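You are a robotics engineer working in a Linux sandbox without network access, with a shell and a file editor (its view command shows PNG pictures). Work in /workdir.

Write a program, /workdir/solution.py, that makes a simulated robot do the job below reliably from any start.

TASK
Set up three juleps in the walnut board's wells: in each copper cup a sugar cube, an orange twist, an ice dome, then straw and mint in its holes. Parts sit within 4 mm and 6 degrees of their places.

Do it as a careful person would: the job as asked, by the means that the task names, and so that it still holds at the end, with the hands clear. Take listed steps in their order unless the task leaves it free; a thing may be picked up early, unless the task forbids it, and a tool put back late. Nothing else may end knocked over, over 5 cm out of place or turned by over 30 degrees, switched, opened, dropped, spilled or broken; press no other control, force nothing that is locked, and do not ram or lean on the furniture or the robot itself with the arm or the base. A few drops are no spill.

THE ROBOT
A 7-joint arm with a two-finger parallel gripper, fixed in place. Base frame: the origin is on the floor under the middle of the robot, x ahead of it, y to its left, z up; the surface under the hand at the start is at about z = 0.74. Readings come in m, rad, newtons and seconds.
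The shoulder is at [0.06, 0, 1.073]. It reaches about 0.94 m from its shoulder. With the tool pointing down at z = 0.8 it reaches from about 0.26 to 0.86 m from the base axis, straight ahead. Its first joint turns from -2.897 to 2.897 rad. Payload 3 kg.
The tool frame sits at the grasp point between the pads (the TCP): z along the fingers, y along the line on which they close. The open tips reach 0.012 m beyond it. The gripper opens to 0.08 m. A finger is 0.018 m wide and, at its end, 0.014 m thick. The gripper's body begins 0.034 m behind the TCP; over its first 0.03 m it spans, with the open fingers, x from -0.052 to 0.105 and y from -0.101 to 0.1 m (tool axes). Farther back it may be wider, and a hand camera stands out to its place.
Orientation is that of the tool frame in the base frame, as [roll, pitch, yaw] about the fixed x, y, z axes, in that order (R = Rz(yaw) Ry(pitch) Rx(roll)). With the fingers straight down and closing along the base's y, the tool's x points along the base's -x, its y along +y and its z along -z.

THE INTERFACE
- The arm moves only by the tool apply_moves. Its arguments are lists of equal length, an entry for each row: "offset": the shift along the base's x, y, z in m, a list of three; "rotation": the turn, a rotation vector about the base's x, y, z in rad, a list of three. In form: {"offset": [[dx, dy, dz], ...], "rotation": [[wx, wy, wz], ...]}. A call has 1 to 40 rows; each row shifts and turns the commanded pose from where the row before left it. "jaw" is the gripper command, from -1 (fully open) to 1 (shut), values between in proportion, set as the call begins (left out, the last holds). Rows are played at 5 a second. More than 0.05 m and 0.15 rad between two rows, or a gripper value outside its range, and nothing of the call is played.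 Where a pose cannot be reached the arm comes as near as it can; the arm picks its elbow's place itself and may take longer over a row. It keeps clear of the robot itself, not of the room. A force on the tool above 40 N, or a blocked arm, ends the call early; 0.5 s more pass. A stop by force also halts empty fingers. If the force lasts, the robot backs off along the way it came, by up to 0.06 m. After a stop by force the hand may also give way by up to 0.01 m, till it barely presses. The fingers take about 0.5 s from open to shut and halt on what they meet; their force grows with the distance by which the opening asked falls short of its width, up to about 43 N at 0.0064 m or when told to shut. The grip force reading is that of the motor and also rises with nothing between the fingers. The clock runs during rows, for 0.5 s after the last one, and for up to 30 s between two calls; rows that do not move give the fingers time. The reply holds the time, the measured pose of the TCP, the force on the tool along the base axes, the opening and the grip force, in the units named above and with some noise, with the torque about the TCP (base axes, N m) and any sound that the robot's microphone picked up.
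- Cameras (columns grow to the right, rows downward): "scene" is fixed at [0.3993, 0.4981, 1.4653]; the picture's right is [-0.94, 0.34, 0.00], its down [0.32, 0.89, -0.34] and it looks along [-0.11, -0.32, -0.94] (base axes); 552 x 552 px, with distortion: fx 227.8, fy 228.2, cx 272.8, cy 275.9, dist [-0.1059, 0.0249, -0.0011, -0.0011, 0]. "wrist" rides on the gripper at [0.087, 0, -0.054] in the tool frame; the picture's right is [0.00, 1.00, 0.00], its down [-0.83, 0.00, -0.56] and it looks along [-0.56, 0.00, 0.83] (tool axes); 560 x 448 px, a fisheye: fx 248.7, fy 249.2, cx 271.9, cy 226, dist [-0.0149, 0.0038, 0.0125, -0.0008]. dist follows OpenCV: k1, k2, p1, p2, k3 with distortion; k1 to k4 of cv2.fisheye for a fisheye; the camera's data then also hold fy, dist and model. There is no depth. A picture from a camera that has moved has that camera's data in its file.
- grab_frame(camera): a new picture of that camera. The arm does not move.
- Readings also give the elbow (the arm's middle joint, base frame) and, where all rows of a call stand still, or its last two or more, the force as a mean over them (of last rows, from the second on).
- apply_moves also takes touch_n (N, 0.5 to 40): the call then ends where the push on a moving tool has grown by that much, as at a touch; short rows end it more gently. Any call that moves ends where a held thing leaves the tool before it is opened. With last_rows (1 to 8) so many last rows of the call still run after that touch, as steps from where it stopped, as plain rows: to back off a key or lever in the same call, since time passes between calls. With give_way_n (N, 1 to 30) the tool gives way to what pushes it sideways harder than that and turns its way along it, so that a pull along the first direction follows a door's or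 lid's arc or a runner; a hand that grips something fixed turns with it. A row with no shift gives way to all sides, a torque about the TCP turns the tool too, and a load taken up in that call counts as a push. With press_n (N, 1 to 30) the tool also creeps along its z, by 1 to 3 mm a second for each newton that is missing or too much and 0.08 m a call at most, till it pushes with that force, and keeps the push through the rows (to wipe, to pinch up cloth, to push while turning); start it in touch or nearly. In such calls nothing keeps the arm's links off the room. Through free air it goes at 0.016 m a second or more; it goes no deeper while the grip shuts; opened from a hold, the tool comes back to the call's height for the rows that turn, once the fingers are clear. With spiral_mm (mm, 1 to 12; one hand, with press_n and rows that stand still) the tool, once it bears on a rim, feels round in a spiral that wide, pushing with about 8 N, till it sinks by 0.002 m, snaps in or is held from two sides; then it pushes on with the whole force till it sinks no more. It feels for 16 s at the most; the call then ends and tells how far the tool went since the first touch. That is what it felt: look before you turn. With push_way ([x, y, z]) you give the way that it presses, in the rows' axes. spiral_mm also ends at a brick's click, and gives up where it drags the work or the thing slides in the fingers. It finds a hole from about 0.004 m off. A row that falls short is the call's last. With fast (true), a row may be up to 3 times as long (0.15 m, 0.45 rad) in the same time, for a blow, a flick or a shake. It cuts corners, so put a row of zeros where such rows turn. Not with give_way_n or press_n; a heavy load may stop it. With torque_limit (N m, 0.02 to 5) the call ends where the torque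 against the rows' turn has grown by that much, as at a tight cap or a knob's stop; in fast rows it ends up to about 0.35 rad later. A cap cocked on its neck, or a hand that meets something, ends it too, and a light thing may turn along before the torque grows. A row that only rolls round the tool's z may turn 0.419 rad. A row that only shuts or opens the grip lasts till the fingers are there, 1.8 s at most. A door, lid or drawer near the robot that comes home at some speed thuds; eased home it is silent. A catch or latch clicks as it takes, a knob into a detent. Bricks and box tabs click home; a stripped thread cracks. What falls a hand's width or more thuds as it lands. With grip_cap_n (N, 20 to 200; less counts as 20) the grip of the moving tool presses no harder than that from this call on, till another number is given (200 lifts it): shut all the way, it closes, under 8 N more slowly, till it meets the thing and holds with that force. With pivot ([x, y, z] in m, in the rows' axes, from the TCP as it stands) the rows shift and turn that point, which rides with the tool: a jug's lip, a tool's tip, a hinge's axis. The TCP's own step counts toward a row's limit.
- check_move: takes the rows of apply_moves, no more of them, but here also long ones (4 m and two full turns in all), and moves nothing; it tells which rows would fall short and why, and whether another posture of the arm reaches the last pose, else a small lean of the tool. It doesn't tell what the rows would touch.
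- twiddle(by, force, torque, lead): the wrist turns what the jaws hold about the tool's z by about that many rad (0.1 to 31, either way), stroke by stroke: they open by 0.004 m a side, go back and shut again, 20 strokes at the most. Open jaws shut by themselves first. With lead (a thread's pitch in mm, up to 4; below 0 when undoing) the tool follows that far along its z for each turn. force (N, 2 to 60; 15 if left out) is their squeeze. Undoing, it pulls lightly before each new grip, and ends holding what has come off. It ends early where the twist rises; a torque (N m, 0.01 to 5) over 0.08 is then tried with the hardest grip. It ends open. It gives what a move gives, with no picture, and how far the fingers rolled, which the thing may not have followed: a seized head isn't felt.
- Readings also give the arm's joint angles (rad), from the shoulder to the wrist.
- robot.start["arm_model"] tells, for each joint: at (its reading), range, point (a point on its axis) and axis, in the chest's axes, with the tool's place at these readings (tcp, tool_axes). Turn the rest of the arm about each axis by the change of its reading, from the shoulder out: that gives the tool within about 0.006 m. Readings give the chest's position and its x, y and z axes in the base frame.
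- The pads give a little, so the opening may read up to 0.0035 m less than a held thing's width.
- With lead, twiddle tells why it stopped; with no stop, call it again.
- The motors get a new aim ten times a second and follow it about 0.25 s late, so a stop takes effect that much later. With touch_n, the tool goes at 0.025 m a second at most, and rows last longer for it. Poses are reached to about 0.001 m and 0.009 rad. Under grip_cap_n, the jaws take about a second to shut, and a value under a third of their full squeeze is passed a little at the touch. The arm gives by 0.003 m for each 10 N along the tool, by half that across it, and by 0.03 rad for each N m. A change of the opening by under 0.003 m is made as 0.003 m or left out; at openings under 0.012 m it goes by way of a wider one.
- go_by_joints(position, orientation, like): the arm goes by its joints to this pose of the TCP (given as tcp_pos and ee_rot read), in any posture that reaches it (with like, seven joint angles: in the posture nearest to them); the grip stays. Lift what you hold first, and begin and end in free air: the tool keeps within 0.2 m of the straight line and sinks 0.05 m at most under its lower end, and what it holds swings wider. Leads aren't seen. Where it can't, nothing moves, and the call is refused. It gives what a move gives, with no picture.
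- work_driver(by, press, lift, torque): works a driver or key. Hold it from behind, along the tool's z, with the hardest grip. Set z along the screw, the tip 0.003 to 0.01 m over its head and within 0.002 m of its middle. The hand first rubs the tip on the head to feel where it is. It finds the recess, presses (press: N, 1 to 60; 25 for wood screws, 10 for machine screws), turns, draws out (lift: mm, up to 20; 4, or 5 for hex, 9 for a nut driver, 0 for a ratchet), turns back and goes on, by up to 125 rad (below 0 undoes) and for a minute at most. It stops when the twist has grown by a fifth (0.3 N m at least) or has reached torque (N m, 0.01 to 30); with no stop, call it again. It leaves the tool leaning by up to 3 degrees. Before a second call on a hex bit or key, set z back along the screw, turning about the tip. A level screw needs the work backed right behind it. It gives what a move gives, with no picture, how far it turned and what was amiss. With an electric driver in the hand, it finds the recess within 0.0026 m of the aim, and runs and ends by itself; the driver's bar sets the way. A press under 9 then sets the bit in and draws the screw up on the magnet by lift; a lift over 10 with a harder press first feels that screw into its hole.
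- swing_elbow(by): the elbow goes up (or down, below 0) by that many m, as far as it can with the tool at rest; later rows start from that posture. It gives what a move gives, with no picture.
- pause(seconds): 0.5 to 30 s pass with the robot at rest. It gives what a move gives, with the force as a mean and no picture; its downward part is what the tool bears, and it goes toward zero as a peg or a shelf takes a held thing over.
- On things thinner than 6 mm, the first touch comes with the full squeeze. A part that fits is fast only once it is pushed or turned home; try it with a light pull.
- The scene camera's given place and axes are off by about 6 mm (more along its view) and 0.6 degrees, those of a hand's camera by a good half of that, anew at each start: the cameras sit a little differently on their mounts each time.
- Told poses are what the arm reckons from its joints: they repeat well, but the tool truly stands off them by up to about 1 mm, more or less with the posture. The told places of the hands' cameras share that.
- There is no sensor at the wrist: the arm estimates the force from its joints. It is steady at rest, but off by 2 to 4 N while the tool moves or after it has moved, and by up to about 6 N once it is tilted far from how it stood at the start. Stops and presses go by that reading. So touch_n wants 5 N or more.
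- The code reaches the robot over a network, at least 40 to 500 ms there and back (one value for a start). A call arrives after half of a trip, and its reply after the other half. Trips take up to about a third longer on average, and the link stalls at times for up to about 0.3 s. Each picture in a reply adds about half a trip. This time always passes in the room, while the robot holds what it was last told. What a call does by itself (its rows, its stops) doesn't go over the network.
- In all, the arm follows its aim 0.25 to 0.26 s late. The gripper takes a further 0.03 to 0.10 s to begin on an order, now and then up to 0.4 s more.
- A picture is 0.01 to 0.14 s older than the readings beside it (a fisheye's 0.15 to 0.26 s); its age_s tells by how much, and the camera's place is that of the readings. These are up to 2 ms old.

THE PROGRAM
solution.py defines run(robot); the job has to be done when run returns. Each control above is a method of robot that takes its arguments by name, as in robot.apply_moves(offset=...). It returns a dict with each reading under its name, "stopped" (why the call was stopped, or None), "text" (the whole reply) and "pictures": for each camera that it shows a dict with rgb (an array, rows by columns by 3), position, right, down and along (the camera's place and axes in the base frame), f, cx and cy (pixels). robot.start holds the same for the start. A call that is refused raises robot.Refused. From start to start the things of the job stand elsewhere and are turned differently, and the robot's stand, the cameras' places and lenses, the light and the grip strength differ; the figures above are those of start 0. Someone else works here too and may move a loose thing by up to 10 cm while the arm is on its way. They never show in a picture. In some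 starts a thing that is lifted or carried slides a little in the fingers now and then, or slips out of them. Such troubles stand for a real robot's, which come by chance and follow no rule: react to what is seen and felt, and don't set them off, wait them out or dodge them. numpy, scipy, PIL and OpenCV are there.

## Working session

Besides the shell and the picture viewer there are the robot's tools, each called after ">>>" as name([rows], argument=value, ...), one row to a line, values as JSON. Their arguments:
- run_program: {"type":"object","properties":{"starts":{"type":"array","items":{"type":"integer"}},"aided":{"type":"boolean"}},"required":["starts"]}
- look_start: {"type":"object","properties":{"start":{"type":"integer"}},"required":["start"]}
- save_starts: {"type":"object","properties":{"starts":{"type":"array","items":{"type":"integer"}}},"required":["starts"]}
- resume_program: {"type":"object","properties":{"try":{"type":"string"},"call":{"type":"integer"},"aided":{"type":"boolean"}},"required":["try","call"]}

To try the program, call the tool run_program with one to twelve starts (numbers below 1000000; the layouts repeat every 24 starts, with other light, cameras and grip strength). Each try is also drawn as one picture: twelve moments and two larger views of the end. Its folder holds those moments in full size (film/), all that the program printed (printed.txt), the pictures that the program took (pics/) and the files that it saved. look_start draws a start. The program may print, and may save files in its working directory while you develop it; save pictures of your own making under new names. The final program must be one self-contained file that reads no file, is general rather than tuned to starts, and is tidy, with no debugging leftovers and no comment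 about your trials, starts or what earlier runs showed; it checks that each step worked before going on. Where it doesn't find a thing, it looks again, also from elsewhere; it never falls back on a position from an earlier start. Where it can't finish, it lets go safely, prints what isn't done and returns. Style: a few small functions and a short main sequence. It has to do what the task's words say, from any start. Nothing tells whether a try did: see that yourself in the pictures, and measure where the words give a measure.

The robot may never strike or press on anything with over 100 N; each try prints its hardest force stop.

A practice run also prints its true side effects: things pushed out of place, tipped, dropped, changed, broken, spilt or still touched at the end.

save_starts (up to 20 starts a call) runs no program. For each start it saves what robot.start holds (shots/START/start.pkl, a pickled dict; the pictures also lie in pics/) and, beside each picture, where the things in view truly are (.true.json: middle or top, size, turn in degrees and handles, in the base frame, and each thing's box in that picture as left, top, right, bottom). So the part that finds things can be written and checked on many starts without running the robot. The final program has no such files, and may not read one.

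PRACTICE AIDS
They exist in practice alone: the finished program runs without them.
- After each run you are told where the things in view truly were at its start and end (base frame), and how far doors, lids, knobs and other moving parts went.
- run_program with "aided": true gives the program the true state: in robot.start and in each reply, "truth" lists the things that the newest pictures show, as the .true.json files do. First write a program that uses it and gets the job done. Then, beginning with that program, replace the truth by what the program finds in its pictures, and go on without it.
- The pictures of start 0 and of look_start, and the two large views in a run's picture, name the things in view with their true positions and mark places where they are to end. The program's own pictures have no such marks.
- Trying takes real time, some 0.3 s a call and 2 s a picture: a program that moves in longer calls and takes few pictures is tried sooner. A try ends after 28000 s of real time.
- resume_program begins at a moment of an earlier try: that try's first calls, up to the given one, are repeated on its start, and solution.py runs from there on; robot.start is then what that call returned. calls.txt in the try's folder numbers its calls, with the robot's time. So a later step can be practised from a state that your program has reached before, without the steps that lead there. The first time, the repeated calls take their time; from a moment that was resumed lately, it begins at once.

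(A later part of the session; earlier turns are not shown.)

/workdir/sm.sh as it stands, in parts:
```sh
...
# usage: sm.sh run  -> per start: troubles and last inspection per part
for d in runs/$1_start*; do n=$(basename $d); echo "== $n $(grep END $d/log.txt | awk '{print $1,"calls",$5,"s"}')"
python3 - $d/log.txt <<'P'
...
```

>>> run_program(starts=[144,145,146,147,148,149,150,151,152,153,154,155], aided=true)

```text
start 144: the program ran to its end; ended at 2197 s after 1506 calls; force stops 0; side effects: none; picture: runs/059_start144/film.png
truly, at the start (base frame, m): walnut serving board middle [0.359, 0.505, 0.751], turned -45.0 degrees; copper julep cup middle [0.257, 0.393, 0.787], turned 1.0 degrees; white sugar cube middle [0.515, 0.318, 0.751], turned -47.0 degrees; orange twist middle [0.546, 0.284, 0.751], turned -53.0 degrees; crushed ice dome middle [0.389, 0.632, 0.784], turned -44.0 degrees; black paper straw middle [0.626, 0.495, 0.808], turned -40.0 degrees; mint stalk middle [0.386, 0.177, 0.749], turned 53.0 degrees; copper julep cup middle [0.07, 0.505, 0.787], turned -133.0 degrees; white sugar cube middle [0.549, 0.35, 0.751], turned -40.0 degrees; orange twist middle [0.581, 0.316, 0.751], turned -47.0 degrees; crushed ice dome middle [0.452, 0.571, 0.784], turned -44.0 degrees; black paper straw middle [0.664, 0.463, 0.808], turned -40.0 degrees; mint stalk middle [0.751, 0.5, 0.749], turned -64.0 degrees; copper julep cup middle [0.338, 0.747, 0.787], turned -44.0 degrees; white sugar cube middle [0.584, 0.382, 0.751], turned -33.0 degrees; orange twist middle [0.615, 0.348, 0.751], turned -41.0 degrees
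truly, at the end (base frame, m): walnut serving board middle [0.359, 0.505, 0.751], turned -46.0 degrees; copper julep cup middle [0.421, 0.443, 0.799], turned -44.0 degrees; crushed ice dome middle [0.359, 0.506, 0.837], turned -46.0 degrees; black paper straw middle [0.43, 0.433, 0.881], turned -82.0 degrees; mint stalk middle [0.41, 0.451, 0.881], turned 88.0 degrees; copper julep cup middle [0.359, 0.506, 0.799], turned -179.0 degrees; crushed ice dome middle [0.299, 0.568, 0.837], turned -46.0 degrees; black paper straw middle [0.308, 0.559, 0.881], turned -82.0 degrees; mint stalk middle [0.292, 0.575, 0.881], turned -80.0 degrees; copper julep cup middle [0.298, 0.569, 0.799], turned 59.0 degrees; crushed ice dome middle [0.422, 0.442, 0.837], turned -46.0 degrees; black paper straw middle [0.367, 0.497, 0.881], turned -81.0 degrees; mint stalk middle [0.352, 0.512, 0.881], turned 0.0 degrees; ice pan middle [0.452, 0.571, 0.745], turned -44.0 degrees; green bitters bottle middle [0.138, 0.682, 0.792], turned -45.0 degrees; orange bitters bottle middle [0.23, 0.774, 0.792], turned -45.0 degrees

start 145: the program ran to its end; ended at 2558 s after 1560 calls; force stops 0; side effects: none; picture: runs/059_start145/film.png
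truly, at the start (base frame, m): walnut serving board middle [0.346, 0.516, 0.751], turned -45.0 degrees; copper julep cup middle [0.128, 0.607, 0.787], turned -133.0 degrees; white sugar cube middle [0.483, 0.354, 0.751], turned -38.0 degrees; orange twist middle [0.52, 0.326, 0.751], turned -44.0 degrees; crushed ice dome middle [0.327, 0.692, 0.784], turned -46.0 degrees; black paper straw middle [0.593, 0.544, 0.808], turned -45.0 degrees; mint stalk middle [0.361, 0.283, 0.749], turned -71.0 degrees; copper julep cup middle [0.327, 0.833, 0.787], turned -37.0 degrees; white sugar cube middle [0.512, 0.391, 0.751], turned -31.0 degrees; orange twist middle [0.548, 0.363, 0.751], turned -38.0 degrees; crushed ice dome middle [0.389, 0.629, 0.784], turned -46.0 degrees; black paper straw middle [0.629, 0.508, 0.808], turned -45.0 degrees; mint stalk middle [0.27, 0.414, 0.749], turned -160.0 degrees; copper julep cup middle [0.433, 0.734, 0.787], turned 125.0 degrees; white sugar cube middle [0.541, 0.428, 0.751], turned -24.0 degrees; orange twist middle [0.577, 0.4, 0.751], turned -32.0 degrees
truly, at the end (base frame, m): walnut serving board middle [0.347, 0.516, 0.751], turned -45.0 degrees; copper julep cup middle [0.408, 0.455, 0.799], turned 138.0 degrees; crushed ice dome middle [0.409, 0.456, 0.837], turned -43.0 degrees; black paper straw middle [0.354, 0.508, 0.881], turned -81.0 degrees; mint stalk middle [0.401, 0.462, 0.881], turned 101.0 degrees; copper julep cup middle [0.285, 0.579, 0.799], turned -157.0 degrees; crushed ice dome middle [0.285, 0.578, 0.837], turned -46.0 degrees; black paper straw middle [0.418, 0.446, 0.881], turned -78.0 degrees; mint stalk middle [0.278, 0.586, 0.881], turned -104.0 degrees; copper julep cup middle [0.346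, 0.516, 0.799], turned 65.0 degrees; crushed ice dome middle [0.345, 0.517, 0.837], turned -45.0 degrees; black paper straw middle [0.294, 0.569, 0.881], turned -83.0 degrees; mint stalk middle [0.338, 0.524, 0.881], turned 0.0 degrees; ice pan middle [0.389, 0.629, 0.745], turned -46.0 degrees; sugar dish middle [0.53, 0.376, 0.744], turned 52.0 degrees; straw and mint holder middle [0.612, 0.491, 0.761], turned -45.0 degrees

start 146: the program ran to its end; ended at 3801 s after 2493 calls; force stops 0; side effects: jl mint1 broken; picture: runs/059_start146/film.png
truly, at the start (base frame, m): walnut serving board middle [0.28, 0.477, 0.751], turned 135.0 degrees; copper julep cup middle [0.101, 0.602, 0.787], turned -74.0 degrees; white sugar cube middle [0.484, 0.402, 0.751], turned -51.0 degrees; orange twist middle [0.513, 0.366, 0.751], turned -57.0 degrees; crushed ice dome middle [0.344, 0.659, 0.784], turned -31.0 degrees; black paper straw middle [0.629, 0.576, 0.808], turned -53.0 degrees; mint stalk middle [0.58, 0.642, 0.749], turned 135.0 degrees; copper julep cup middle [0.281, 0.756, 0.787], turned -69.0 degrees; white sugar cube middle [0.52, 0.432, 0.751], turned -44.0 degrees; orange twist middle [0.549, 0.396, 0.751], turned -51.0 degrees; crushed ice dome middle [0.42, 0.614, 0.784], turned -31.0 degrees; black paper straw middle [0.659, 0.536, 0.808], turned -53.0 degrees; mint stalk middle [0.533, 0.279, 0.753], turned 124.0 degrees; copper julep cup middle [0.433, 0.812, 0.787], turned 49.0 degrees; white sugar cube middle [0.557, 0.461, 0.751], turned -37.0 degrees; orange twist middle [0.586, 0.425, 0.751], turned -45.0 degrees
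truly, at the end (base frame, m): walnut serving board middle [0.28, 0.477, 0.751], turned 135.0 degrees; copper julep cup middle [0.342, 0.414, 0.799], turned -119.0 degrees; crushed ice dome middle [0.218, 0.541, 0.837], turned -46.0 degrees; black paper straw middle [0.227, 0.532, 0.881], turned 174.0 degrees; mint stalk middle [0.332, 0.426, 0.881], turned -2.0 degrees; copper julep cup middle [0.28, 0.478, 0.799], turned -115.0 degrees; crushed ice dome middle [0.281, 0.478, 0.837], turned -55.0 degrees; black paper straw middle [0.351, 0.406, 0.881], turned -69.0 degrees; mint stalk middle [0.276, 0.486, 0.876], turned 23.0 degrees; copper julep cup middle [0.218, 0.54, 0.799], turned -103.0 degrees; crushed ice dome middle [0.342, 0.414, 0.837], turned -45.0 degrees; black paper straw middle [0.287, 0.468, 0.881], turned 139.0 degrees; mint stalk middle [0.21, 0.546, 0.881], turned 13.0 degrees; ice pan middle [0.42, 0.614, 0.745], turned -31.0 degrees; sugar dish middle [0.538, 0.416, 0.744], turned 39.0 degrees; green bitters bottle middle [0.138, 0.753, 0.792], turned -45.0 degrees

start 147: the program ran to its end; ended at 2074 s after 1485 calls; force stops 0; side effects: none; picture: runs/059_start147/film.png
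truly, at the start (base frame, m): walnut serving board middle [0.522, 0.43, 0.751], turned -46.0 degrees; copper julep cup middle [0.37, 0.58, 0.787], turned 157.0 degrees; white sugar cube middle [0.646, 0.272, 0.751], turned -49.0 degrees; orange twist middle [0.677, 0.237, 0.751], turned -55.0 degrees; crushed ice dome middle [0.53, 0.579, 0.784], turned -43.0 degrees; black paper straw middle [0.812, 0.428, 0.808], turned -51.0 degrees; mint stalk middle [0.684, 0.58, 0.749], turned -104.0 degrees; copper julep cup middle [0.382, 0.378, 0.787], turned -136.0 degrees; white sugar cube middle [0.682, 0.303, 0.751], turned -42.0 degrees; orange twist middle [0.712, 0.268, 0.751], turned -49.0 degrees; crushed ice dome middle [0.594, 0.519, 0.784], turned -43.0 degrees; black paper straw middle [0.844, 0.389, 0.808], turned -51.0 degrees; mint stalk middle [0.487, 0.282, 0.749], turned 0.0 degrees; copper julep cup middle [0.474, 0.717, 0.787], turned -16.0 degrees; white sugar cube middle [0.717, 0.334, 0.751], turned -35.0 degrees; orange twist middle [0.748, 0.299, 0.751], turned -43.0 degrees
truly, at the end (base frame, m): walnut serving board middle [0.522, 0.43, 0.751], turned -46.0 degrees; copper julep cup middle [0.521, 0.429, 0.799], turned 6.0 degrees; crushed ice dome middle [0.46, 0.494, 0.837], turned -46.0 degrees; black paper straw middle [0.592, 0.359, 0.881], turned -118.0 degrees; mint stalk middle [0.453, 0.501, 0.881], turned 86.0 degrees; copper julep cup middle [0.583, 0.367, 0.799], turned 179.0 degrees; crushed ice dome middle [0.522, 0.428, 0.837], turned -44.0 degrees; black paper straw middle [0.468, 0.486, 0.881], turned -139.0 degrees; mint stalk middle [0.576, 0.374, 0.881], turned 74.0 degrees; copper julep cup middle [0.46, 0.493,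 0.799], turned -107.0 degrees; crushed ice dome middle [0.583, 0.368, 0.837], turned -46.0 degrees; black paper straw middle [0.53, 0.42, 0.881], turned -138.0 degrees; mint stalk middle [0.512, 0.441, 0.881], turned 77.0 degrees; ice pan middle [0.594, 0.519, 0.745], turned -43.0 degrees; sugar dish middle [0.695, 0.284, 0.744], turned 41.0 degrees; green bitters bottle middle [0.279, 0.612, 0.792], turned -45.0 degrees

start 148: the program ran to its end; ended at 2505 s after 1440 calls; force stops 0; side effects: none; picture: runs/059_start148/film.png
truly, at the start (base frame, m): walnut serving board middle [0.136, 0.569, 0.751], turned -131.0 degrees; copper julep cup middle [0.076, 0.782, 0.787], turned -175.0 degrees; white sugar cube middle [0.261, 0.444, 0.751], turned -32.0 degrees; orange twist middle [0.3, 0.419, 0.751], turned -38.0 degrees; crushed ice dome middle [0.252, 0.78, 0.784], turned -45.0 degrees; black paper straw middle [0.498, 0.664, 0.808], turned -54.0 degrees; mint stalk middle [0.402, 0.443, 0.749], turned 150.0 degrees; copper julep cup middle [-0.044, 0.709, 0.787], turned -87.0 degrees; white sugar cube middle [0.287, 0.483, 0.751], turned -25.0 degrees; orange twist middle [0.325, 0.459, 0.751], turned -32.0 degrees; crushed ice dome middle [0.315, 0.718, 0.784], turned -45.0 degrees; black paper straw middle [0.528, 0.623, 0.808], turned -54.0 degrees; mint stalk middle [0.468, 0.583, 0.78], turned -175.0 degrees; copper julep cup middle [0.187, 0.844, 0.787], turned 48.0 degrees; white sugar cube middle [0.312, 0.523, 0.751], turned -18.0 degrees; orange twist middle [0.351, 0.498, 0.751], turned -26.0 degrees
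truly, at the end (base frame, m): walnut serving board middle [0.136, 0.568, 0.751], turned -131.0 degrees; crushed ice dome middle [0.192, 0.636, 0.837], turned -130.0 degrees; black paper straw middle [0.184, 0.627, 0.881], turned 176.0 degrees; mint stalk middle [0.089, 0.513, 0.881], turned -154.0 degrees; copper julep cup middle [0.137, 0.569, 0.799], turned 127.0 degrees; crushed ice dome middle [0.079, 0.501, 0.837], turned -131.0 degrees; black paper straw middle [0.13, 0.56, 0.881], turned 101.0 degrees; mint stalk middle [0.202, 0.648, 0.881], turned 1.0 degrees; copper julep cup middle [0.194, 0.636, 0.799], turned -158.0 degrees; crushed ice dome middle [0.137, 0.569, 0.837], turned -131.0 degrees; black paper straw middle [0.071, 0.491, 0.881], turned 100.0 degrees; mint stalk middle [0.143, 0.577, 0.881], turned -10.0 degrees; sugar dish middle [0.306, 0.471, 0.744], turned 58.0 degrees; ice pan middle [0.315, 0.718, 0.745], turned -45.0 degrees; green bitters bottle middle [-0.004, 0.824, 0.792], turned -45.0 degrees

start 149: the program ran to its end; ended at 2217 s after 1448 calls; force stops 0; side effects: jl mint0 on the floor; jl mint1 broken; picture: runs/059_start149/film.png
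truly, at the start (base frame, m): walnut serving board middle [0.562, 0.126, 0.751], turned -89.0 degrees; copper julep cup middle [0.521, 0.361, 0.787], turned -82.0 degrees; white sugar cube middle [0.55, -0.085, 0.751], turned -87.0 degrees; orange twist middle [0.552, -0.131, 0.751], turned -93.0 degrees; crushed ice dome middle [0.68, 0.223, 0.784], turned -90.0 degrees; black paper straw middle [0.757, -0.059, 0.808], turned -85.0 degrees; mint stalk middle [0.389, 0.132, 0.749], turned -152.0 degrees; copper julep cup middle [0.606, 0.34, 0.787], turned -85.0 degrees; white sugar cube middle [0.597, -0.082, 0.751], turned -80.0 degrees; orange twist middle [0.599, -0.128, 0.751], turned -87.0 degrees; crushed ice dome middle [0.68, 0.135, 0.784], turned -90.0 degrees; black paper straw middle [0.762, -0.109, 0.808], turned -85.0 degrees; mint stalk middle [0.754, 0.01, 0.754], turned 42.0 degrees; copper julep cup middle [0.745, 0.345, 0.787], turned -84.0 degrees; white sugar cube middle [0.643, -0.08, 0.751], turned -73.0 degrees; orange twist middle [0.646, -0.126, 0.751], turned -81.0 degrees
truly, at the end (base frame, m): walnut serving board middle [0.562, 0.126, 0.751], turned -89.0 degrees; copper julep cup middle [0.563, 0.127, 0.799], turned 69.0 degrees; crushed ice dome middle [0.563, 0.126, 0.837], turned -90.0 degrees; black paper straw middle [0.563, 0.027, 0.881], turned 139.0 degrees; copper julep cup middle [0.562, 0.215, 0.799], turned -175.0 degrees; crushed ice dome middle [0.563, 0.214, 0.837], turned -90.0 degrees; black paper straw middle [0.563, 0.114, 0.882], turned 140.0 degrees; mint stalk middle [0.56, 0.051, 0.875], turned 132.0 degrees; copper julep cup middle [0.564, 0.039, 0.799], turned -174.0 degrees; crushed ice dome middle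 [0.564, 0.039, 0.837], turned -90.0 degrees; black paper straw middle [0.563, 0.202, 0.881], turned -173.0 degrees; mint stalk middle [0.562, 0.136, 0.881], turned -44.0 degrees; ice pan middle [0.68, 0.135, 0.745], turned -90.0 degrees; sugar dish middle [0.595, -0.105, 0.744], turned 3.0 degrees; green bitters bottle middle [0.53, 0.435, 0.792], turned -90.0 degrees; leaflet middle [0.924, 0.12, 0.873], turned -90.0 degrees

start 150: the program ran to its end; ended at 2562 s after 1529 calls; force stops 0; side effects: none; picture: runs/059_start150/film.png
truly, at the start (base frame, m): walnut serving board middle [0.436, 0.186, 0.751], turned -178.0 degrees; copper julep cup middle [0.425, 0.31, 0.787], turned 74.0 degrees; white sugar cube middle [0.528, 0.044, 0.751], turned -86.0 degrees; orange twist middle [0.532, -0.002, 0.751], turned -92.0 degrees; crushed ice dome middle [0.665, 0.322, 0.784], turned -93.0 degrees; black paper straw middle [0.741, 0.036, 0.808], turned -88.0 degrees; mint stalk middle [0.468, 0.052, 0.749], turned -3.0 degrees; copper julep cup middle [0.758, 0.155, 0.787], turned 89.0 degrees; white sugar cube middle [0.575, 0.047, 0.751], turned -79.0 degrees; orange twist middle [0.579, 0.001, 0.751], turned -86.0 degrees; crushed ice dome middle [0.661, 0.234, 0.784], turned -93.0 degrees; black paper straw middle [0.742, -0.014, 0.808], turned -88.0 degrees; mint stalk middle [0.864, -0.062, 0.8], turned -89.0 degrees; copper julep cup middle [0.758, 0.418, 0.787], turned -169.0 degrees; white sugar cube middle [0.622, 0.05, 0.751], turned -72.0 degrees; orange twist middle [0.625, 0.004, 0.751], turned -80.0 degrees
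truly, at the end (base frame, m): walnut serving board middle [0.435, 0.186, 0.751], turned -178.0 degrees; copper julep cup middle [0.436, 0.185, 0.799], turned -105.0 degrees; crushed ice dome middle [0.347, 0.183, 0.837], turned -178.0 degrees; black paper straw middle [0.423, 0.186, 0.881], turned 38.0 degrees; mint stalk middle [0.363, 0.184, 0.881], turned -43.0 degrees; copper julep cup middle [0.349, 0.183, 0.799], turned -132.0 degrees; crushed ice dome middle [0.524, 0.189, 0.837], turned -178.0 degrees; black paper straw middle [0.512, 0.189, 0.881], turned 96.0 degrees; mint stalk middle [0.534, 0.189, 0.881], turned 56.0 degrees; copper julep cup middle [0.524, 0.189, 0.799], turned 12.0 degrees; crushed ice dome middle [0.435, 0.186, 0.837], turned -178.0 degrees; black paper straw middle [0.335, 0.183, 0.881], turned -6.0 degrees; mint stalk middle [0.451, 0.186, 0.881], turned -118.0 degrees; sugar dish middle [0.575, 0.024, 0.744], turned 3.0 degrees; ice pan middle [0.661, 0.234, 0.745], turned -93.0 degrees; green bitters bottle middle [0.53, 0.485, 0.792], turned -90.0 degrees

start 151: the program ran to its end; ended at 2768 s after 1681 calls; force stops 0; side effects: none; picture: runs/059_start151/film.png
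truly, at the start (base frame, m): walnut serving board middle [0.456, 0.103, 0.751], turned -179.0 degrees; copper julep cup middle [0.491, 0.297, 0.787], turned 166.0 degrees; white sugar cube middle [0.546, -0.044, 0.751], turned -90.0 degrees; orange twist middle [0.546, -0.09, 0.751], turned -96.0 degrees; crushed ice dome middle [0.68, 0.273, 0.784], turned -90.0 degrees; black paper straw middle [0.785, -0.009, 0.808], turned -91.0 degrees; mint stalk middle [0.759, 0.083, 0.752], turned -75.0 degrees; copper julep cup middle [0.52, 0.401, 0.787], turned -146.0 degrees; white sugar cube middle [0.593, -0.044, 0.751], turned -83.0 degrees; orange twist middle [0.593, -0.09, 0.751], turned -90.0 degrees; crushed ice dome middle [0.68, 0.185, 0.784], turned -90.0 degrees; black paper straw middle [0.784, -0.059, 0.808], turned -91.0 degrees; mint stalk middle [0.663, 0.035, 0.749], turned -113.0 degrees; copper julep cup middle [0.714, 0.409, 0.787], turned 86.0 degrees; white sugar cube middle [0.64, -0.044, 0.751], turned -76.0 degrees; orange twist middle [0.64, -0.09, 0.751], turned -84.0 degrees
truly, at the end (base frame, m): walnut serving board middle [0.456, 0.103, 0.751], turned -179.0 degrees; copper julep cup middle [0.545, 0.105, 0.799], turned -13.0 degrees; crushed ice dome middle [0.369, 0.101, 0.837], turned -179.0 degrees; black paper straw middle [0.443, 0.105, 0.882], turned -39.0 degrees; mint stalk middle [0.466, 0.104, 0.881], turned -58.0 degrees; copper julep cup middle [0.457, 0.104, 0.799], turned 5.0 degrees; crushed ice dome middle [0.457, 0.104, 0.837], turned -179.0 degrees; black paper straw middle [0.533, 0.105, 0.881], turned 91.0 degrees; mint stalk middle [0.555, 0.105, 0.881], turned 163.0 degrees; copper julep cup middle [0.369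, 0.1, 0.799], turned 162.0 degrees; crushed ice dome middle [0.545, 0.105, 0.837], turned -177.0 degrees; black paper straw middle [0.357, 0.101, 0.881], turned 52.0 degrees; mint stalk middle [0.384, 0.101, 0.881], turned -119.0 degrees; sugar dish middle [0.6, -0.068, 0.744], turned 0.0 degrees; ice pan middle [0.68, 0.185, 0.745], turned -90.0 degrees; green olive middle [0.527, -0.168, 0.756], turned -90.0 degrees

start 152: the program ran to its end; ended at 1724 s after 1160 calls; force stops 0; side effects: none; picture: runs/059_start152/film.png
truly, at the start (base frame, m): walnut serving board middle [0.427, 0.016, 0.751], turned 169.0 degrees; copper julep cup middle [0.416, 0.204, 0.787], turned 150.0 degrees; white sugar cube middle [0.568, -0.122, 0.751], turned -92.0 degrees; orange twist middle [0.566, -0.168, 0.751], turned -98.0 degrees; crushed ice dome middle [0.669, 0.18, 0.784], turned -87.0 degrees; black paper straw middle [0.769, -0.107, 0.808], turned -80.0 degrees; mint stalk middle [0.431, -0.156, 0.749], turned -161.0 degrees; copper julep cup middle [0.524, 0.185, 0.787], turned -70.0 degrees; white sugar cube middle [0.615, -0.123, 0.751], turned -85.0 degrees; orange twist middle [0.613, -0.169, 0.751], turned -92.0 degrees; crushed ice dome middle [0.673, 0.093, 0.784], turned -87.0 degrees; black paper straw middle [0.778, -0.156, 0.808], turned -80.0 degrees; mint stalk middle [0.767, 0.191, 0.749], turned 113.0 degrees; copper julep cup middle [0.742, 0.339, 0.787], turned 39.0 degrees; white sugar cube middle [0.662, -0.124, 0.751], turned -78.0 degrees; orange twist middle [0.66, -0.17, 0.751], turned -86.0 degrees
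truly, at the end (base frame, m): walnut serving board middle [0.427, 0.011, 0.751], turned 169.0 degrees; copper julep cup middle [0.427, 0.011, 0.799], turned 154.0 degrees; crushed ice dome middle [0.513, -0.005, 0.837], turned -10.0 degrees; black paper straw middle [0.438, 0.008, 0.881], turned 123.0 degrees; mint stalk middle [0.503, -0.005, 0.881], turned -180.0 degrees; copper julep cup middle [0.513, -0.005, 0.799], turned -81.0 degrees; crushed ice dome middle [0.673, 0.093, 0.784], turned -87.0 degrees; black paper straw middle [0.778, -0.156, 0.808], turned -80.0 degrees; mint stalk middle [0.417, 0.013, 0.881], turned -127.0 degrees; copper julep cup middle [0.349, 0.006, 0.789], turned -50.0 degrees; white sugar cube middle [0.662, -0.124, 0.751], turned -78.0 degrees; orange twist middle [0.661, -0.17, 0.751], turned -86.0 degrees; crushed ice dome middle [0.426, 0.011, 0.837], turned -11.0 degrees; black paper straw middle [0.525, -0.007, 0.881], turned 149.0 degrees; mint stalk middle [0.768, -0.038, 0.749], turned -143.0 degrees; sugar dish middle [0.615, -0.146, 0.744], turned -2.0 degrees

start 153: the program ran to its end; ended at 2216 s after 1394 calls; force stops 0; side effects: none; picture: runs/059_start153/film.png
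truly, at the start (base frame, m): walnut serving board middle [0.249, 0.427, 0.751], turned -2.0 degrees; copper julep cup middle [0.072, 0.625, 0.787], turned -43.0 degrees; white sugar cube middle [0.467, 0.365, 0.751], turned -45.0 degrees; orange twist middle [0.499, 0.332, 0.751], turned -51.0 degrees; crushed ice dome middle [0.343, 0.682, 0.784], turned -47.0 degrees; black paper straw middle [0.601, 0.537, 0.808], turned -49.0 degrees; mint stalk middle [0.528, 0.638, 0.749], turned 48.0 degrees; copper julep cup middle [0.239, 0.719, 0.787], turned -47.0 degrees; white sugar cube middle [0.5, 0.398, 0.751], turned -38.0 degrees; orange twist middle [0.532, 0.366, 0.751], turned -45.0 degrees; crushed ice dome middle [0.403, 0.618, 0.784], turned -47.0 degrees; black paper straw middle [0.634, 0.499, 0.808], turned -49.0 degrees; mint stalk middle [0.364, 0.29, 0.749], turned 164.0 degrees; copper julep cup middle [0.308, 0.775, 0.787], turned -59.0 degrees; white sugar cube middle [0.533, 0.431, 0.751], turned -31.0 degrees; orange twist middle [0.566, 0.399, 0.751], turned -39.0 degrees
truly, at the end (base frame, m): walnut serving board middle [0.249, 0.427, 0.751], turned -2.0 degrees; copper julep cup middle [0.248, 0.428, 0.799], turned -60.0 degrees; crushed ice dome middle [0.335, 0.425, 0.837], turned -3.0 degrees; black paper straw middle [0.349, 0.424, 0.881], turned -51.0 degrees; mint stalk middle [0.239, 0.427, 0.881], turned -56.0 degrees; copper julep cup middle [0.336, 0.425, 0.799], turned -109.0 degrees; crushed ice dome middle [0.249, 0.428, 0.837], turned -2.0 degrees; black paper straw middle [0.172, 0.43, 0.881], turned -49.0 degrees; mint stalk middle [0.326, 0.426, 0.881], turned -139.0 degrees; copper julep cup middle [0.16, 0.43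, 0.799], turned -97.0 degrees; crushed ice dome middle [0.16, 0.431, 0.837], turned -2.0 degrees; black paper straw middle [0.261, 0.427, 0.881], turned -49.0 degrees; mint stalk middle [0.15, 0.431, 0.881], turned 98.0 degrees; ice pan middle [0.403, 0.618, 0.745], turned -47.0 degrees; sugar dish middle [0.517, 0.384, 0.744], turned 45.0 degrees

start 154: the program ran to its end; ended at 2408 s after 1640 calls; force stops 0; side effects: none; picture: runs/059_start154/film.png
truly, at the start (base frame, m): walnut serving board middle [0.461, 0.079, 0.751], turned 7.0 degrees; copper julep cup middle [0.528, 0.343, 0.787], turned 29.0 degrees; white sugar cube middle [0.55, -0.063, 0.751], turned -86.0 degrees; orange twist middle [0.553, -0.109, 0.751], turned -92.0 degrees; crushed ice dome middle [0.68, 0.223, 0.784], turned -90.0 degrees; black paper straw middle [0.77, -0.058, 0.808], turned -82.0 degrees; mint stalk middle [0.59, 0.252, 0.749], turned -61.0 degrees; copper julep cup middle [0.443, 0.244, 0.787], turned 143.0 degrees; white sugar cube middle [0.597, -0.06, 0.751], turned -79.0 degrees; orange twist middle [0.6, -0.106, 0.751], turned -86.0 degrees; crushed ice dome middle [0.68, 0.135, 0.784], turned -90.0 degrees; black paper straw middle [0.777, -0.108, 0.808], turned -82.0 degrees; mint stalk middle [0.402, -0.078, 0.749], turned -89.0 degrees; copper julep cup middle [0.777, 0.204, 0.787], turned 91.0 degrees; white sugar cube middle [0.644, -0.057, 0.751], turned -72.0 degrees; orange twist middle [0.647, -0.103, 0.751], turned -80.0 degrees
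truly, at the end (base frame, m): walnut serving board middle [0.461, 0.079, 0.751], turned 7.0 degrees; copper julep cup middle [0.374, 0.068, 0.799], turned 126.0 degrees; crushed ice dome middle [0.374, 0.069, 0.837], turned -173.0 degrees; black paper straw middle [0.448, 0.079, 0.881], turned 164.0 degrees; mint stalk middle [0.384, 0.07, 0.881], turned -59.0 degrees; copper julep cup middle [0.461, 0.08, 0.799], turned -30.0 degrees; crushed ice dome middle [0.46, 0.081, 0.837], turned -174.0 degrees; black paper straw middle [0.536, 0.088, 0.881], turned 115.0 degrees; mint stalk middle [0.476, 0.08, 0.881], turned -114.0 degrees; copper julep cup middle [0.548, 0.09, 0.799], turned -82.0 degrees; crushed ice dome middle [0.549, 0.09, 0.837], turned -173.0 degrees; black paper straw middle [0.362, 0.067, 0.881], turned 43.0 degrees; mint stalk middle [0.558, 0.091, 0.881], turned -85.0 degrees; sugar dish middle [0.598, -0.083, 0.744], turned 4.0 degrees; ice pan middle [0.68, 0.135, 0.745], turned -90.0 degrees

start 155: the program ran to its end; ended at 2633 s after 1708 calls; force stops 0; side effects: none; picture: runs/059_start155/film.png
truly, at the start (base frame, m): walnut serving board middle [0.391, 0.549, 0.751], turned -44.0 degrees; copper julep cup middle [0.152, 0.554, 0.787], turned -23.0 degrees; white sugar cube middle [0.503, 0.392, 0.751], turned -44.0 degrees; orange twist middle [0.536, 0.36, 0.751], turned -50.0 degrees; crushed ice dome middle [0.394, 0.709, 0.784], turned -45.0 degrees; black paper straw middle [0.653, 0.576, 0.808], turned -44.0 degrees; mint stalk middle [0.597, 0.617, 0.754], turned 86.0 degrees; copper julep cup middle [0.261, 0.509, 0.787], turned 10.0 degrees; white sugar cube middle [0.536, 0.426,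 0.751], turned -37.0 degrees; orange twist middle [0.569, 0.393, 0.751], turned -44.0 degrees; crushed ice dome middle [0.456, 0.647, 0.784], turned -45.0 degrees; black paper straw middle [0.69, 0.541, 0.808], turned -44.0 degrees; mint stalk middle [0.655, 0.44, 0.753], turned -135.0 degrees; copper julep cup middle [0.22, 0.706, 0.787], turned 44.0 degrees; white sugar cube middle [0.569, 0.459, 0.751], turned -30.0 degrees; orange twist middle [0.602, 0.427, 0.751], turned -38.0 degrees
truly, at the end (base frame, m): walnut serving board middle [0.391, 0.549, 0.751], turned -44.0 degrees; copper julep cup middle [0.326, 0.61, 0.799], turned -67.0 degrees; crushed ice dome middle [0.453, 0.488, 0.837], turned -45.0 degrees; black paper straw middle [0.462, 0.48, 0.881], turned -81.0 degrees; mint stalk middle [0.444, 0.492, 0.878], turned -30.0 degrees; copper julep cup middle [0.39, 0.549, 0.799], turned -33.0 degrees; crushed ice dome middle [0.326, 0.611, 0.837], turned -44.0 degrees; black paper straw middle [0.399, 0.54, 0.881], turned -116.0 degrees; mint stalk middle [0.321, 0.619, 0.881], turned 90.0 degrees; copper julep cup middle [0.453, 0.487, 0.799], turned 0.0 degrees; crushed ice dome middle [0.39, 0.549, 0.837], turned -44.0 degrees; black paper straw middle [0.336, 0.602, 0.881], turned -121.0 degrees; mint stalk middle [0.384, 0.556, 0.881], turned 91.0 degrees; ice pan middle [0.456, 0.647, 0.745], turned -45.0 degrees; sugar dish middle [0.554, 0.41, 0.744], turned 46.0 degrees; straw and mint holder middle [0.673, 0.523, 0.761], turned -44.0 degrees
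```

```bash
cd /workdir; ./sm.sh 059 | cut -c1-300
```

```text
== 059_start144 1506 calls 2011 s
   cube0 @348 poke*2 (c 0.8 1 0)
   twist2 @502 poke*7 (c 1.7 0 0)(t 2.4 2 60 X)
   twist1 @658 685:trouble: twist isn't where (c 1.0 0 0)(t 2.4 2 0)
   dome2 @758 (142.9 2 0 X)
   straw1 @928 (87.5 0 0 X)
   stalk2 @1471 (4.8 0 7 X) (2.2 0 4)*2
   stalk1 @1480 laid (86.4 0 4 X)*2 (84.8 0 3 X)
   stalk0 @1493 laid (4.3 0 8 X) (3.9 0 3) (3.4 0 3)*2
== 059_start145 1556 calls 2334 s
   cube1 @285 poke*5 (c 0.9 0 0)
   twist0 @590 (c 2.0 0 0)(t 1.7 2 60 X)
   dome1 @665 (86.1 0 0 X)
   straw0 @874 (88.0 0 0 X)
   stalk2 @1484 laid (3.6 0 6) (1.4 0 3) (3.2 0 7 X) (1.0 0 3)
   stalk1 @1532 (89.5 0 7 X)*2 (85.9 0 3 X)
   stalk0 @1543 laid (3.6 0 8 X) (2.1 0 3)*2
== 059_start146 2493 calls 3562 s
   cup0 @172 c*3 260:trouble: cup catches on ed c*3 358:trouble: cup catches on ed (1.0 0 0)
   cube1 @506 laid poke*3 (c 1.4 0 0)
   dome2 @878 (220.3 14 0 X)
   straw1 @1046 (87.6 0 0 X)
   stalk2 @2147 1421:trouble: mint isn't where  laid (3.8 0 8 X) (3.2 0 3) (4.5 0 8 X)*3 (3.1 0 3)
   stalk1 @2259 (8.3 0 5 X) (7.2 0 5 X)*2 (7.6 0 6 X) (7.2 0 5 X) (7.2 0 4 X)*3 (7.2 0 5 X) (7.8 0 5 X) (7.2 0 4 X) (7.6 0 5 X) (7.2 0 5 X) (7.6 0 4 X) (8.2 0 4 X) (8.6 0 5 X) (5.7 0 9 X) (8.9 0 5 X) (8.3 0 5 X) (6.8 0 4 X)
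   stalk0 @2478 laid (89.2 0 4 X)*2 (91.2 0 4 X)
== 059_start147 1485 calls 2073 s
   cup0 @171 c (1.3 0 0)
   cube1 @323 poke*6 (c 0.2 0 0)
   dome2 @638 (161.4 3 0 X)
   straw1 @878 (87.5 0 0 X)
   stalk2 @1451 (3.9 0 7 X) (3.2 0 6) (2.0 0 3)*2
   stalk1 @1463 (89.8 0 3 X)*3 (87.0 0 3 X)
   stalk0 @1472 laid (3.5 0 7 X) (4.0 0 4 X) (1.1 0 3)*2
== 059_start148 1439 calls 2259 s
   cup2 @81 110:trouble: cup isn't where i (1.1 0 0)
   cup0 @211 c*2 (1.0 0 0)
   twist1 @556 (c 0.5 0 0)(t 1.2 1 60 X)
   dome1 @679 (88.6 1 0 X)
   straw2 @760 (466.1 0 0 X)
   stalk2 @1400 laid (4.8 0 8 X) (2.7 0 5) (4.0 0 6 X) (2.7 0 3)*2
   stalk1 @1411 laid (85.4 0 3 X)*3
   stalk0 @1422 laid (4.3 0 7 X) (3.0 0 3)*2
== 059_start149 1448 calls 2069 s
   cube1 @302 poke*4 (c 2.3 0 0)
   dome0 @723 742:trouble: dome slipped from (1.2 0 0)
   stalk2 @1358 laid*2 (6.6 0 10 X) (6.9 0 8 X) (6.9 0 6 X)*2
   stalk1 @1369 (3.2 0 7 X) (2.2 0 4)*2
   stalk0 @1380 1287:trouble: mint slipped from 1358:trouble: no mint can be fo*2 1444:not done: mint of julep 1
== 059_start150 1529 calls 2306 s
   cup2 @78 105:trouble: cup isn't where i (1.3 0 0)
   cube0 @410 poke*5 (c 1.6 1 0)
   twist2 @606 poke*11 (c 0.6 2 0)(t 1.8 1 60 X)
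   dome1 @919 (88.2 0 0 X)
   straw2 @993 (437.1 0 0 X)
   stalk2 @1492 (4.8 0 7 X) (2.5 0 2)*2
   stalk1 @1503 laid (85.6 0 2 X)*2 (85.5 0 4 X)
   stalk0 @1516 laid (2.8 0 4)*2
== 059_start151 1680 calls 2524 s
   cube2 @225 poke*2 (c 2.6 0 0)
   cube0 @470 poke*9 (c 2.4 0 0)
   twist0 @759 776:trouble: twist isn't where (c 2.4 0 0)(t 2.7 0 0)
   stalk2 @1642 laid (317.9 0 83 X)*2 (84.4 0 5 X)
   stalk1 @1653 laid (5.5 0 8 X) (3.8 0 5)*2
   stalk0 @1664 laid (7.6 0 7 X) (4.7 0 5 X) (2.8 0 3)*2
== 059_start152 1160 calls 1669 s
   cup1 @126 152:trouble: cup slipped from  (62.1 0 87 X) 260:trouble: cup didn't arrive (1.3 0 0)
   cup0 @368 368:trouble: no cup can be fou*2
   twist2 @530 laid poke*2 (c 0.4 0 0)(t 2.1 1 0)
   stalk2 @1138 933:trouble: mint isn't where  (3.8 0 8 X) (2.2 0 3)*2
   stalk1 @1147 laid (3.5 0 7 X) (2.6 0 3)*2 1158:not done: cup of julep 1 1158:not done: cube of julep 1 1158:not done: twist of julep 1 1158:not done: dome of julep 1 1158:not done: straw of julep 1 1158:not done: mint of julep 1
== 059_start153 1394 calls 2004 s
   cup0 @173 202:trouble: cup isn't where i 224:trouble: cup slipped from  (0.7 0 0)
   dome2 @569 591:trouble: dome slipped from (1.4 0 0)
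   dome0 @675 (88.7 1 0 X)
   straw1 @774 (88.3 0 0 X)
   stalk2 @1358 laid (4.7 0 8 X) (2.3 0 4)*2
   stalk1 @1372 1050:trouble: mint slipped from laid c*4 (1.8 0 6) (3.6 0 3)*2
   stalk0 @1381 laid (91.3 0 3 X)*3
== 059_start154 1640 calls 2313 s
   cup2 @76 c (0.6 0 0)
   cube0 @412 laid poke*3 (c 0.2 1 0)
   twist1 @639 poke*6 (c 1.5 0 0)(t 1.9 0 60 X)
   twist0 @806 830:trouble: twist isn't where (c 0.2 1 0)(t 0.6 0 0)
   dome0 @950 (88.5 0 0 X)
   straw2 @988 (432.9 0 0 X)
   stalk2 @1605 (5.7 0 7 X) (2.7 0 3)*2
   stalk1 @1618 laid (5.5 0 7 X) (2.0 0 4)*2
   stalk0 @1627 laid (86.1 0 4 X)*3
== 059_start155 1708 calls 2559 s
   cube1 @300 313:trouble: fingers met somet (c 1.5 0 0)
   cube0 @353 367:trouble: cube isn't where  (c 1.0 1 0)
   twist0 @516 laid (c 1.0 2 0)(t 1.6 2 0)
   dome1 @622 (85.1 0 0 X)
   straw0 @933 (85.0 0 0 X)
   stalk2 @1670 laid (3.9 0 4) (5.4 0 5 X) 1211:trouble: mint slipped from (3.7 0 4) (5.8 0 6 X) (5.4 0 3 X) (5.1 0 6 X) (5.4 0 6 X) (6.2 0 6 X) (5.8 0 6 X) (5.8 0 3 X) (5.1 0 4 X)*2
   stalk1 @1681 (88.5 0 4 X)*3 (88.4 0 4 X)
   stalk0 @1692 (1.7 0 4)*2
```

```bash
cd /workdir; for s in 144 145 148 150 154; do echo == $s; grep -E "FIT.*twist|held.*|see orange|poke" runs/059_start$s/log.txt | awk '/FIT/{on=1} on' | awk '/FIT.*twist/{print; next} /see orange/{print; next} /drop_in/{print}' | head -24 | cut -c1-170 | sed -e 's/  */ /g'; done
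```

```text
== 144
 502 657.2 FIT orange twist 2
 522 685.8 held drop_in off [-1.2 -0.4 -0.6] tilt 1/0 yaw 0 w 14.9 f 14.2 level [ 3.9 -1.2]
 526 689.1 held drop_in off [-1.1 -0.6 -0.4] tilt 1/0 yaw 0 w 14.9 f 14.1 level [ 3.9 -1.2]
 535 701.7 see orange twist q 0.77 true-est [ 0.4 -1.6 0. ] yaw -1 tilt 60 err [-1.5 -3. ] 1.7 lens [ 2.6 -0.1 163.2]
 561 739.1 see orange twist q 0.70 true-est [ 0.3 -1.1 0. ] yaw -2 tilt 60 err [-1. -3.2] 2.6 lens [ -0.5 -3.5 153.3]
 571 756.0 see orange twist q 0.74 true-est [0.7 0.3 0. ] yaw -2 tilt 60 err [-1.7 -3.1] 2.9 lens [ -0.3 -2.9 153.1]
 586 776.8 see orange twist q 0.78 true-est [0.6 0.4 0. ] yaw -2 tilt 60 err [-1.6 -3.1] 3.0 lens [ -0.9 -2.8 153.1]
 605 800.9 see orange twist q 0.80 true-est [1.1 0.1 0. ] yaw -0 tilt 60 err [ 0.6 -3.2] 0.7 lens [ 0.4 -2.6 152.9]
 615 817.5 see orange twist q 0.82 true-est [ 0.5 -0.9 0. ] yaw -2 tilt 60 err [-7.5 -4.3] 4.5 lens [ 0.1 -2.3 153. ]
 625 834.6 see orange twist q 0.82 true-est [ 0.4 -0.9 0. ] yaw -0 tilt 60 err [-1.1 2.2] -2.3 lens [ -0.8 -1.6 151.9]
 635 850.7 see orange twist q 0.81 true-est [ 0.6 -1. 0. ] yaw -2 tilt 60 err [-1.3 2.2] -0.5 lens [ -1. -2. 152.5]
 646 867.7 see orange twist q 0.81 true-est [ 0.6 -0.9 0. ] yaw -3 tilt 60 err [-1.2 2.1] 0.5 lens [ -0.7 -1.3 152.9]
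 658 890.9 see orange twist q 0.84 true-est [ 1.1 -1. 0. ] yaw -0 tilt 60 err [-1.6 1.8] -2.3 lens [ 2.1 1.4 162.9]
 658 890.9 FIT orange twist 1
 708 955.2 held drop_in off [-0.9 -0.1 0.6] tilt 0/0 yaw -0 w 14.6 f 14.2 level [-0.3 -5.3]
 712 958.6 held drop_in off [-0.7 -0.1 -0.3] tilt 0/0 yaw -0 w 14.6 f 14.0 level [-0.3 -5.3]
 721 972.2 see orange twist q 0.90 true-est [-0.2 1.1 0. ] yaw 0 tilt 0 err [-0.3 -2.4] 2.3 lens [ 2.2 1.5 163.7]
 721 972.2 FIT orange twist 0
 745 1005.4 held drop_in off [-1. -0.4 0.1] tilt 0/0 yaw 1 w 14.6 f 12.3 level [2.8 2.2]
 749 1008.8 held drop_in off [-1. -0.4 0.4] tilt 0/0 yaw 1 w 14.6 f 12.2 level [2.8 2.2]
 758 1022.1 see orange twist q 0.88 true-est [-0.5 -0. 0. ] yaw 2 tilt 0 err [-0.5 -0.8] -1.1 lens [ 1. 1. 163.5]
== 145
 518 773.1 FIT orange twist 2
 541 807.9 held drop_in off [-1.8 -0.6 -0.2] tilt 1/0 yaw 0 w 14.5 f 14.5 level [-0.8 -1.3]
 545 811.6 held drop_in off [-1.5 -0.6 0.2] tilt 1/0 yaw 0 w 14.5 f 14.5 level [-0.8 -1.3]
 554 825.0 see orange twist q 0.86 true-est [-1. -0.4 0. ] yaw 2 tilt 0 err [-0.7 0. ] -3.8 lens [ 0.6 2. 166.2]
 554 825.0 FIT orange twist 1
 577 858.4 held drop_in off [-1.9 -0.5 0.2] tilt 0/0 yaw -0 w 14.5 f 15.8 level [ 0.3 -0.3]
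 581 862.1 held drop_in off [-1.8 -0.4 -0.4] tilt 0/0 yaw -0 w 14.5 f 15.5 level [ 0.3 -0.3]
 590 875.4 see orange twist q 0.89 true-est [-0.9 -0.2 0. ] yaw 1 tilt 0 err [ 0.3 -0.9] -1.1 lens [ -0.2 2. 165.5]
 590 875.4 FIT orange twist 0
 614 910.3 held drop_in off [-1.1 0.1 -0.4] tilt 1/1 yaw 0 w 14.5 f 14.8 level [-4.3 7.8]
 618 914.0 held drop_in off [-0.9 -0.7 -0.2] tilt 1/1 yaw 0 w 14.5 f 14.6 level [-4.3 7.8]
 627 927.2 see orange twist q 0.81 true-est [ 0.7 -0.8 0. ] yaw -0 tilt 60 err [-1.6 0.5] -2.6 lens [ -0.9 0.4 165.8]
== 148
 521 839.4 FIT orange twist 2
 542 875.8 held drop_in off [-1.1 -0.2 -0.5] tilt 0/0 yaw 1 w 14.8 f 13.5 level [ 2.7 -0.2]
 546 880.1 held drop_in off [-1.6 0.1 0.3] tilt 0/0 yaw 1 w 14.8 f 13.8 level [ 2.7 -0.2]
 556 893.6 see orange twist q 1.02 true-est [0.7 0.3 0. ] yaw 1 tilt 0 err [ 1.2 -0.4] -1.4 lens [ -0.2 2. 154.1]
 556 893.6 FIT orange twist 1
 583 944.2 held drop_in off [-0.6 -0.2 -0.5] tilt 1/0 yaw -1 w 14.8 f 13.0 level [-6. -2.3]
 587 948.6 held drop_in off [-0.9 -0.2 -0.5] tilt 1/0 yaw -1 w 14.8 f 13.4 level [-6. -2.3]
 598 968.5 see orange twist q 0.86 true-est [1.2 1.7 0. ] yaw -0 tilt 60 err [1.2 0.2] -1.5 lens [ -1.9 -0.6 154.1]
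 598 968.5 FIT orange twist 0
 624 1011.3 held drop_in off [-2. -0.2 0.1] tilt 0/0 yaw 0 w 14.8 f 12.7 level [-3.8 2.5]
 628 1015.6 held drop_in off [-1.3 -0. -0.1] tilt 0/0 yaw 0 w 14.8 f 12.9 level [-3.8 2.5]
 641 1038.8 see orange twist q 1.09 true-est [0.6 1. 0. ] yaw 2 tilt 0 err [ 1. -0.5] -1.1 lens [ -2. 0.4 154.9]
== 150
 606 944.2 FIT orange twist 2
 627 980.0 held drop_in off [-0.7 -0.1 -0.4] tilt 0/0 yaw 0 w 14.6 f 14.6 level [-0.3 -3.5]
 631 983.9 held drop_in off [-1. 0.3 0.7] tilt 0/0 yaw 0 w 14.6 f 13.7 level [-0.3 -3.5]
 642 1002.7 see orange twist q 0.92 true-est [-2. -0.1 0. ] yaw 1 tilt 60 err [-4.7 -4.8] 0.7 lens [ 0.7 4.9 156.3]
 668 1045.2 see orange twist q 0.92 true-est [-1. -0.5 0. ] yaw 2 tilt 60 err [-3.7 -5.3] -0.4 lens [ -2.2 -2.3 154.3]
 678 1065.2 see orange twist q 0.99 true-est [-1.4 -0.1 0. ] yaw 1 tilt 60 err [-4.1 -3.8] -3.6 lens [ -2. -2.3 154. ]
 692 1089.6 see orange twist q 0.99 true-est [-1.1 -0.7 0. ] yaw 2 tilt 60 err [-7.9 -7.3] 7.9 lens [ -2. -3. 153.8]
 702 1110.4 see orange twist q 0.99 true-est [-0.7 -0.5 0. ] yaw 1 tilt 60 err [-4.4 -1.2] 7.9 lens [ -1.1 -2.7 153.8]
 713 1131.7 see orange twist q 1.07 true-est [-0.8 -0.5 0. ] yaw 1 tilt 60 err [-3.5 -2.2] -10.3 lens [ -1.9 -3. 154.4]
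 724 1152.9 see orange twist q 0.94 true-est [-1.1 -0.1 0. ] yaw 1 tilt 60 err [ 2.2 -2.9] -3.0 lens [ -1.2 -3.3 154.5]
 735 1174.0 see orange twist q 0.91 true-est [-0.9 0.2 0. ] yaw 0 tilt 60 err [ 2.4 -2.7] -2.0 lens [ -2.9 -3.1 154.7]
 745 1194.1 see orange twist q 1.00 true-est [-1.5 -0.5 0. ] yaw 1 tilt 60 err [-2.1 -2.3] -2.1 lens [ -2.2 -3.4 154.6]
 758 1216.9 see orange twist q 0.93 true-est [-0.7 -0.1 0. ] yaw 1 tilt 60 err [ 0.7 -1.9] 0.7 lens [ -1.8 -3.4 154.8]
 768 1236.9 see orange twist q 0.94 true-est [-0.8 -0.4 0. ] yaw 1 tilt 60 err [ 0.5 -2.2] 0.6 lens [ -1.3 -3.7 155.2]
 780 1259.8 see orange twist q 0.90 true-est [-0.7 -0.3 0. ] yaw 1 tilt 60 err [ 0.6 -2.1] 0.9 lens [ -2.3 -3. 154.1]
 789 1278.8 see orange twist q 0.90 true-est [-0.8 0. 0. ] yaw 1 tilt 60 err [ 0.5 -1.8] 0.0 lens [ -1.6 -2.5 154.5]
 802 1307.1 see orange twist q 0.94 true-est [-1.2 0. 0. ] yaw 0 tilt 60 err [ 0.1 -1.8] 1.3 lens [ 0.9 4.1 155.6]
 802 1307.1 FIT orange twist 1
 828 1346.3 held drop_in off [3.3 0.3 0.1] tilt 0/0 yaw -0 w 14.4 f 13.6 level [-1.5 -3. ]
 832 1350.1 held drop_in off [ 3.5 -0.4 -0.5] tilt 0/0 yaw -0 w 14.4 f 13.3 level [-1.5 -3. ]
 841 1363.2 see orange twist q 1.03 true-est [-0.5 0.6 0. ] yaw 2 tilt 0 err [ 1.8 -0.8] -3.6 lens [ 0. 4.4 156.1]
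 841 1363.2 FIT orange twist 0
 862 1399.4 held drop_in off [-0.7 0.4 0.1] tilt 0/0 yaw -0 w 14.4 f 12.0 level [1.5 3.2]
 866 1403.1 held drop_in off [-1. -0.2 -0.1] tilt 0/0 yaw -0 w 14.4 f 11.8 level [1.5 3.2]
== 154
 603 812.4 FIT orange twist 2
 626 845.8 held drop_in off [ 2.8 0.3 -0.3] tilt 1/0 yaw -0 w 14.7 f 12.2 level [-1.9 2.1]
 630 849.1 held drop_in off [ 2.5 0.1 -0.5] tilt 1/0 yaw -0 w 14.7 f 12.0 level [-1.9 2.1]
 639 861.4 see orange twist q 1.00 true-est [-0.1 0.5 0. ] yaw 2 tilt 0 err [ 0.2 -0.8] 1.9 lens [ -0.9 3.9 149.4]
 639 861.4 FIT orange twist 1
 663 896.7 held drop_in off [-1.9 -0.3 -0.3] tilt 0/0 yaw 0 w 15.0 f 11.0 level [3.6 0.1]
 667 900.0 held drop_in off [-1.6 -0.1 0.4] tilt 0/1 yaw 0 w 15.0 f 10.8 level [ 8.9 -2.3]
 677 917.5 see orange twist q 0.78 true-est [1.2 0.7 1. ] yaw -0 tilt 73 err [ 3.6 -3.3] -7.9 lens [ -0.6 4.1 150. ]
 705 956.3 see orange twist q 0.71 true-est [1.1 0.4 1. ] yaw -0 tilt 73 err [ 3.5 -3.6] -7.6 lens [ 1.7 -0.8 162.1]
 718 977.4 see orange twist q 0.89 true-est [1.3 1. 0. ] yaw -0 tilt 60 err [-0.2 -2.6] -2.7 lens [ 0.5 0.4 162.2]
 739 1004.0 see orange twist q 0.82 true-est [1.1 0.2 0. ] yaw -1 tilt 60 err [-1.5 -3.2] -0.1 lens [ 1.8 -0.1 163. ]
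 749 1021.1 see orange twist q 0.77 true-est [1.3 0.8 0. ] yaw -2 tilt 60 err [ 2.7 -3.1] 2.5 lens [ 0.6 -0. 162.2]
 759 1038.7 see orange twist q 0.86 true-est [1.3 0.9 0. ] yaw -0 tilt 60 err [-1.2 -2.5] 0.5 lens [ 0.6 -0.9 162.9]
 777 1062.8 see orange twist q 0.76 true-est [1.7 0.8 0. ] yaw -3 tilt 60 err [ 3.3 -2.2] 2.6 lens [ 0.8 -1.1 162.4]
 794 1086.7 see orange twist q 0.90 true-est [1.1 0.6 0. ] yaw -1 tilt 60 err [-0.4 -2. ] 1.1 lens [ 1.8 -0.5 162.6]
 806 1110.6 see orange twist q 0.87 true-est [0.8 0.7 0. ] yaw 0 tilt 60 err [-0.7 -1.8] 0.0 lens [ -1.9 3.1 149.7]
 806 1110.6 FIT orange twist 0
 851 1174.2 held drop_in off [-1.2 -0.2 0.3] tilt 0/0 yaw 0 w 14.7 f 12.2 level [0.1 3.1]
 855 1177.5 held drop_in off [-1.1 -0.2 -0.1] tilt 0/0 yaw 0 w 14.7 f 11.6 level [-6.5 -0.8]
 865 1195.2 see orange twist q 0.95 true-est [-0. 0.3 0. ] yaw 0 tilt 0 err [ 0. -0.6] 0.0 lens [ -1.1 4.1 149.4]
```

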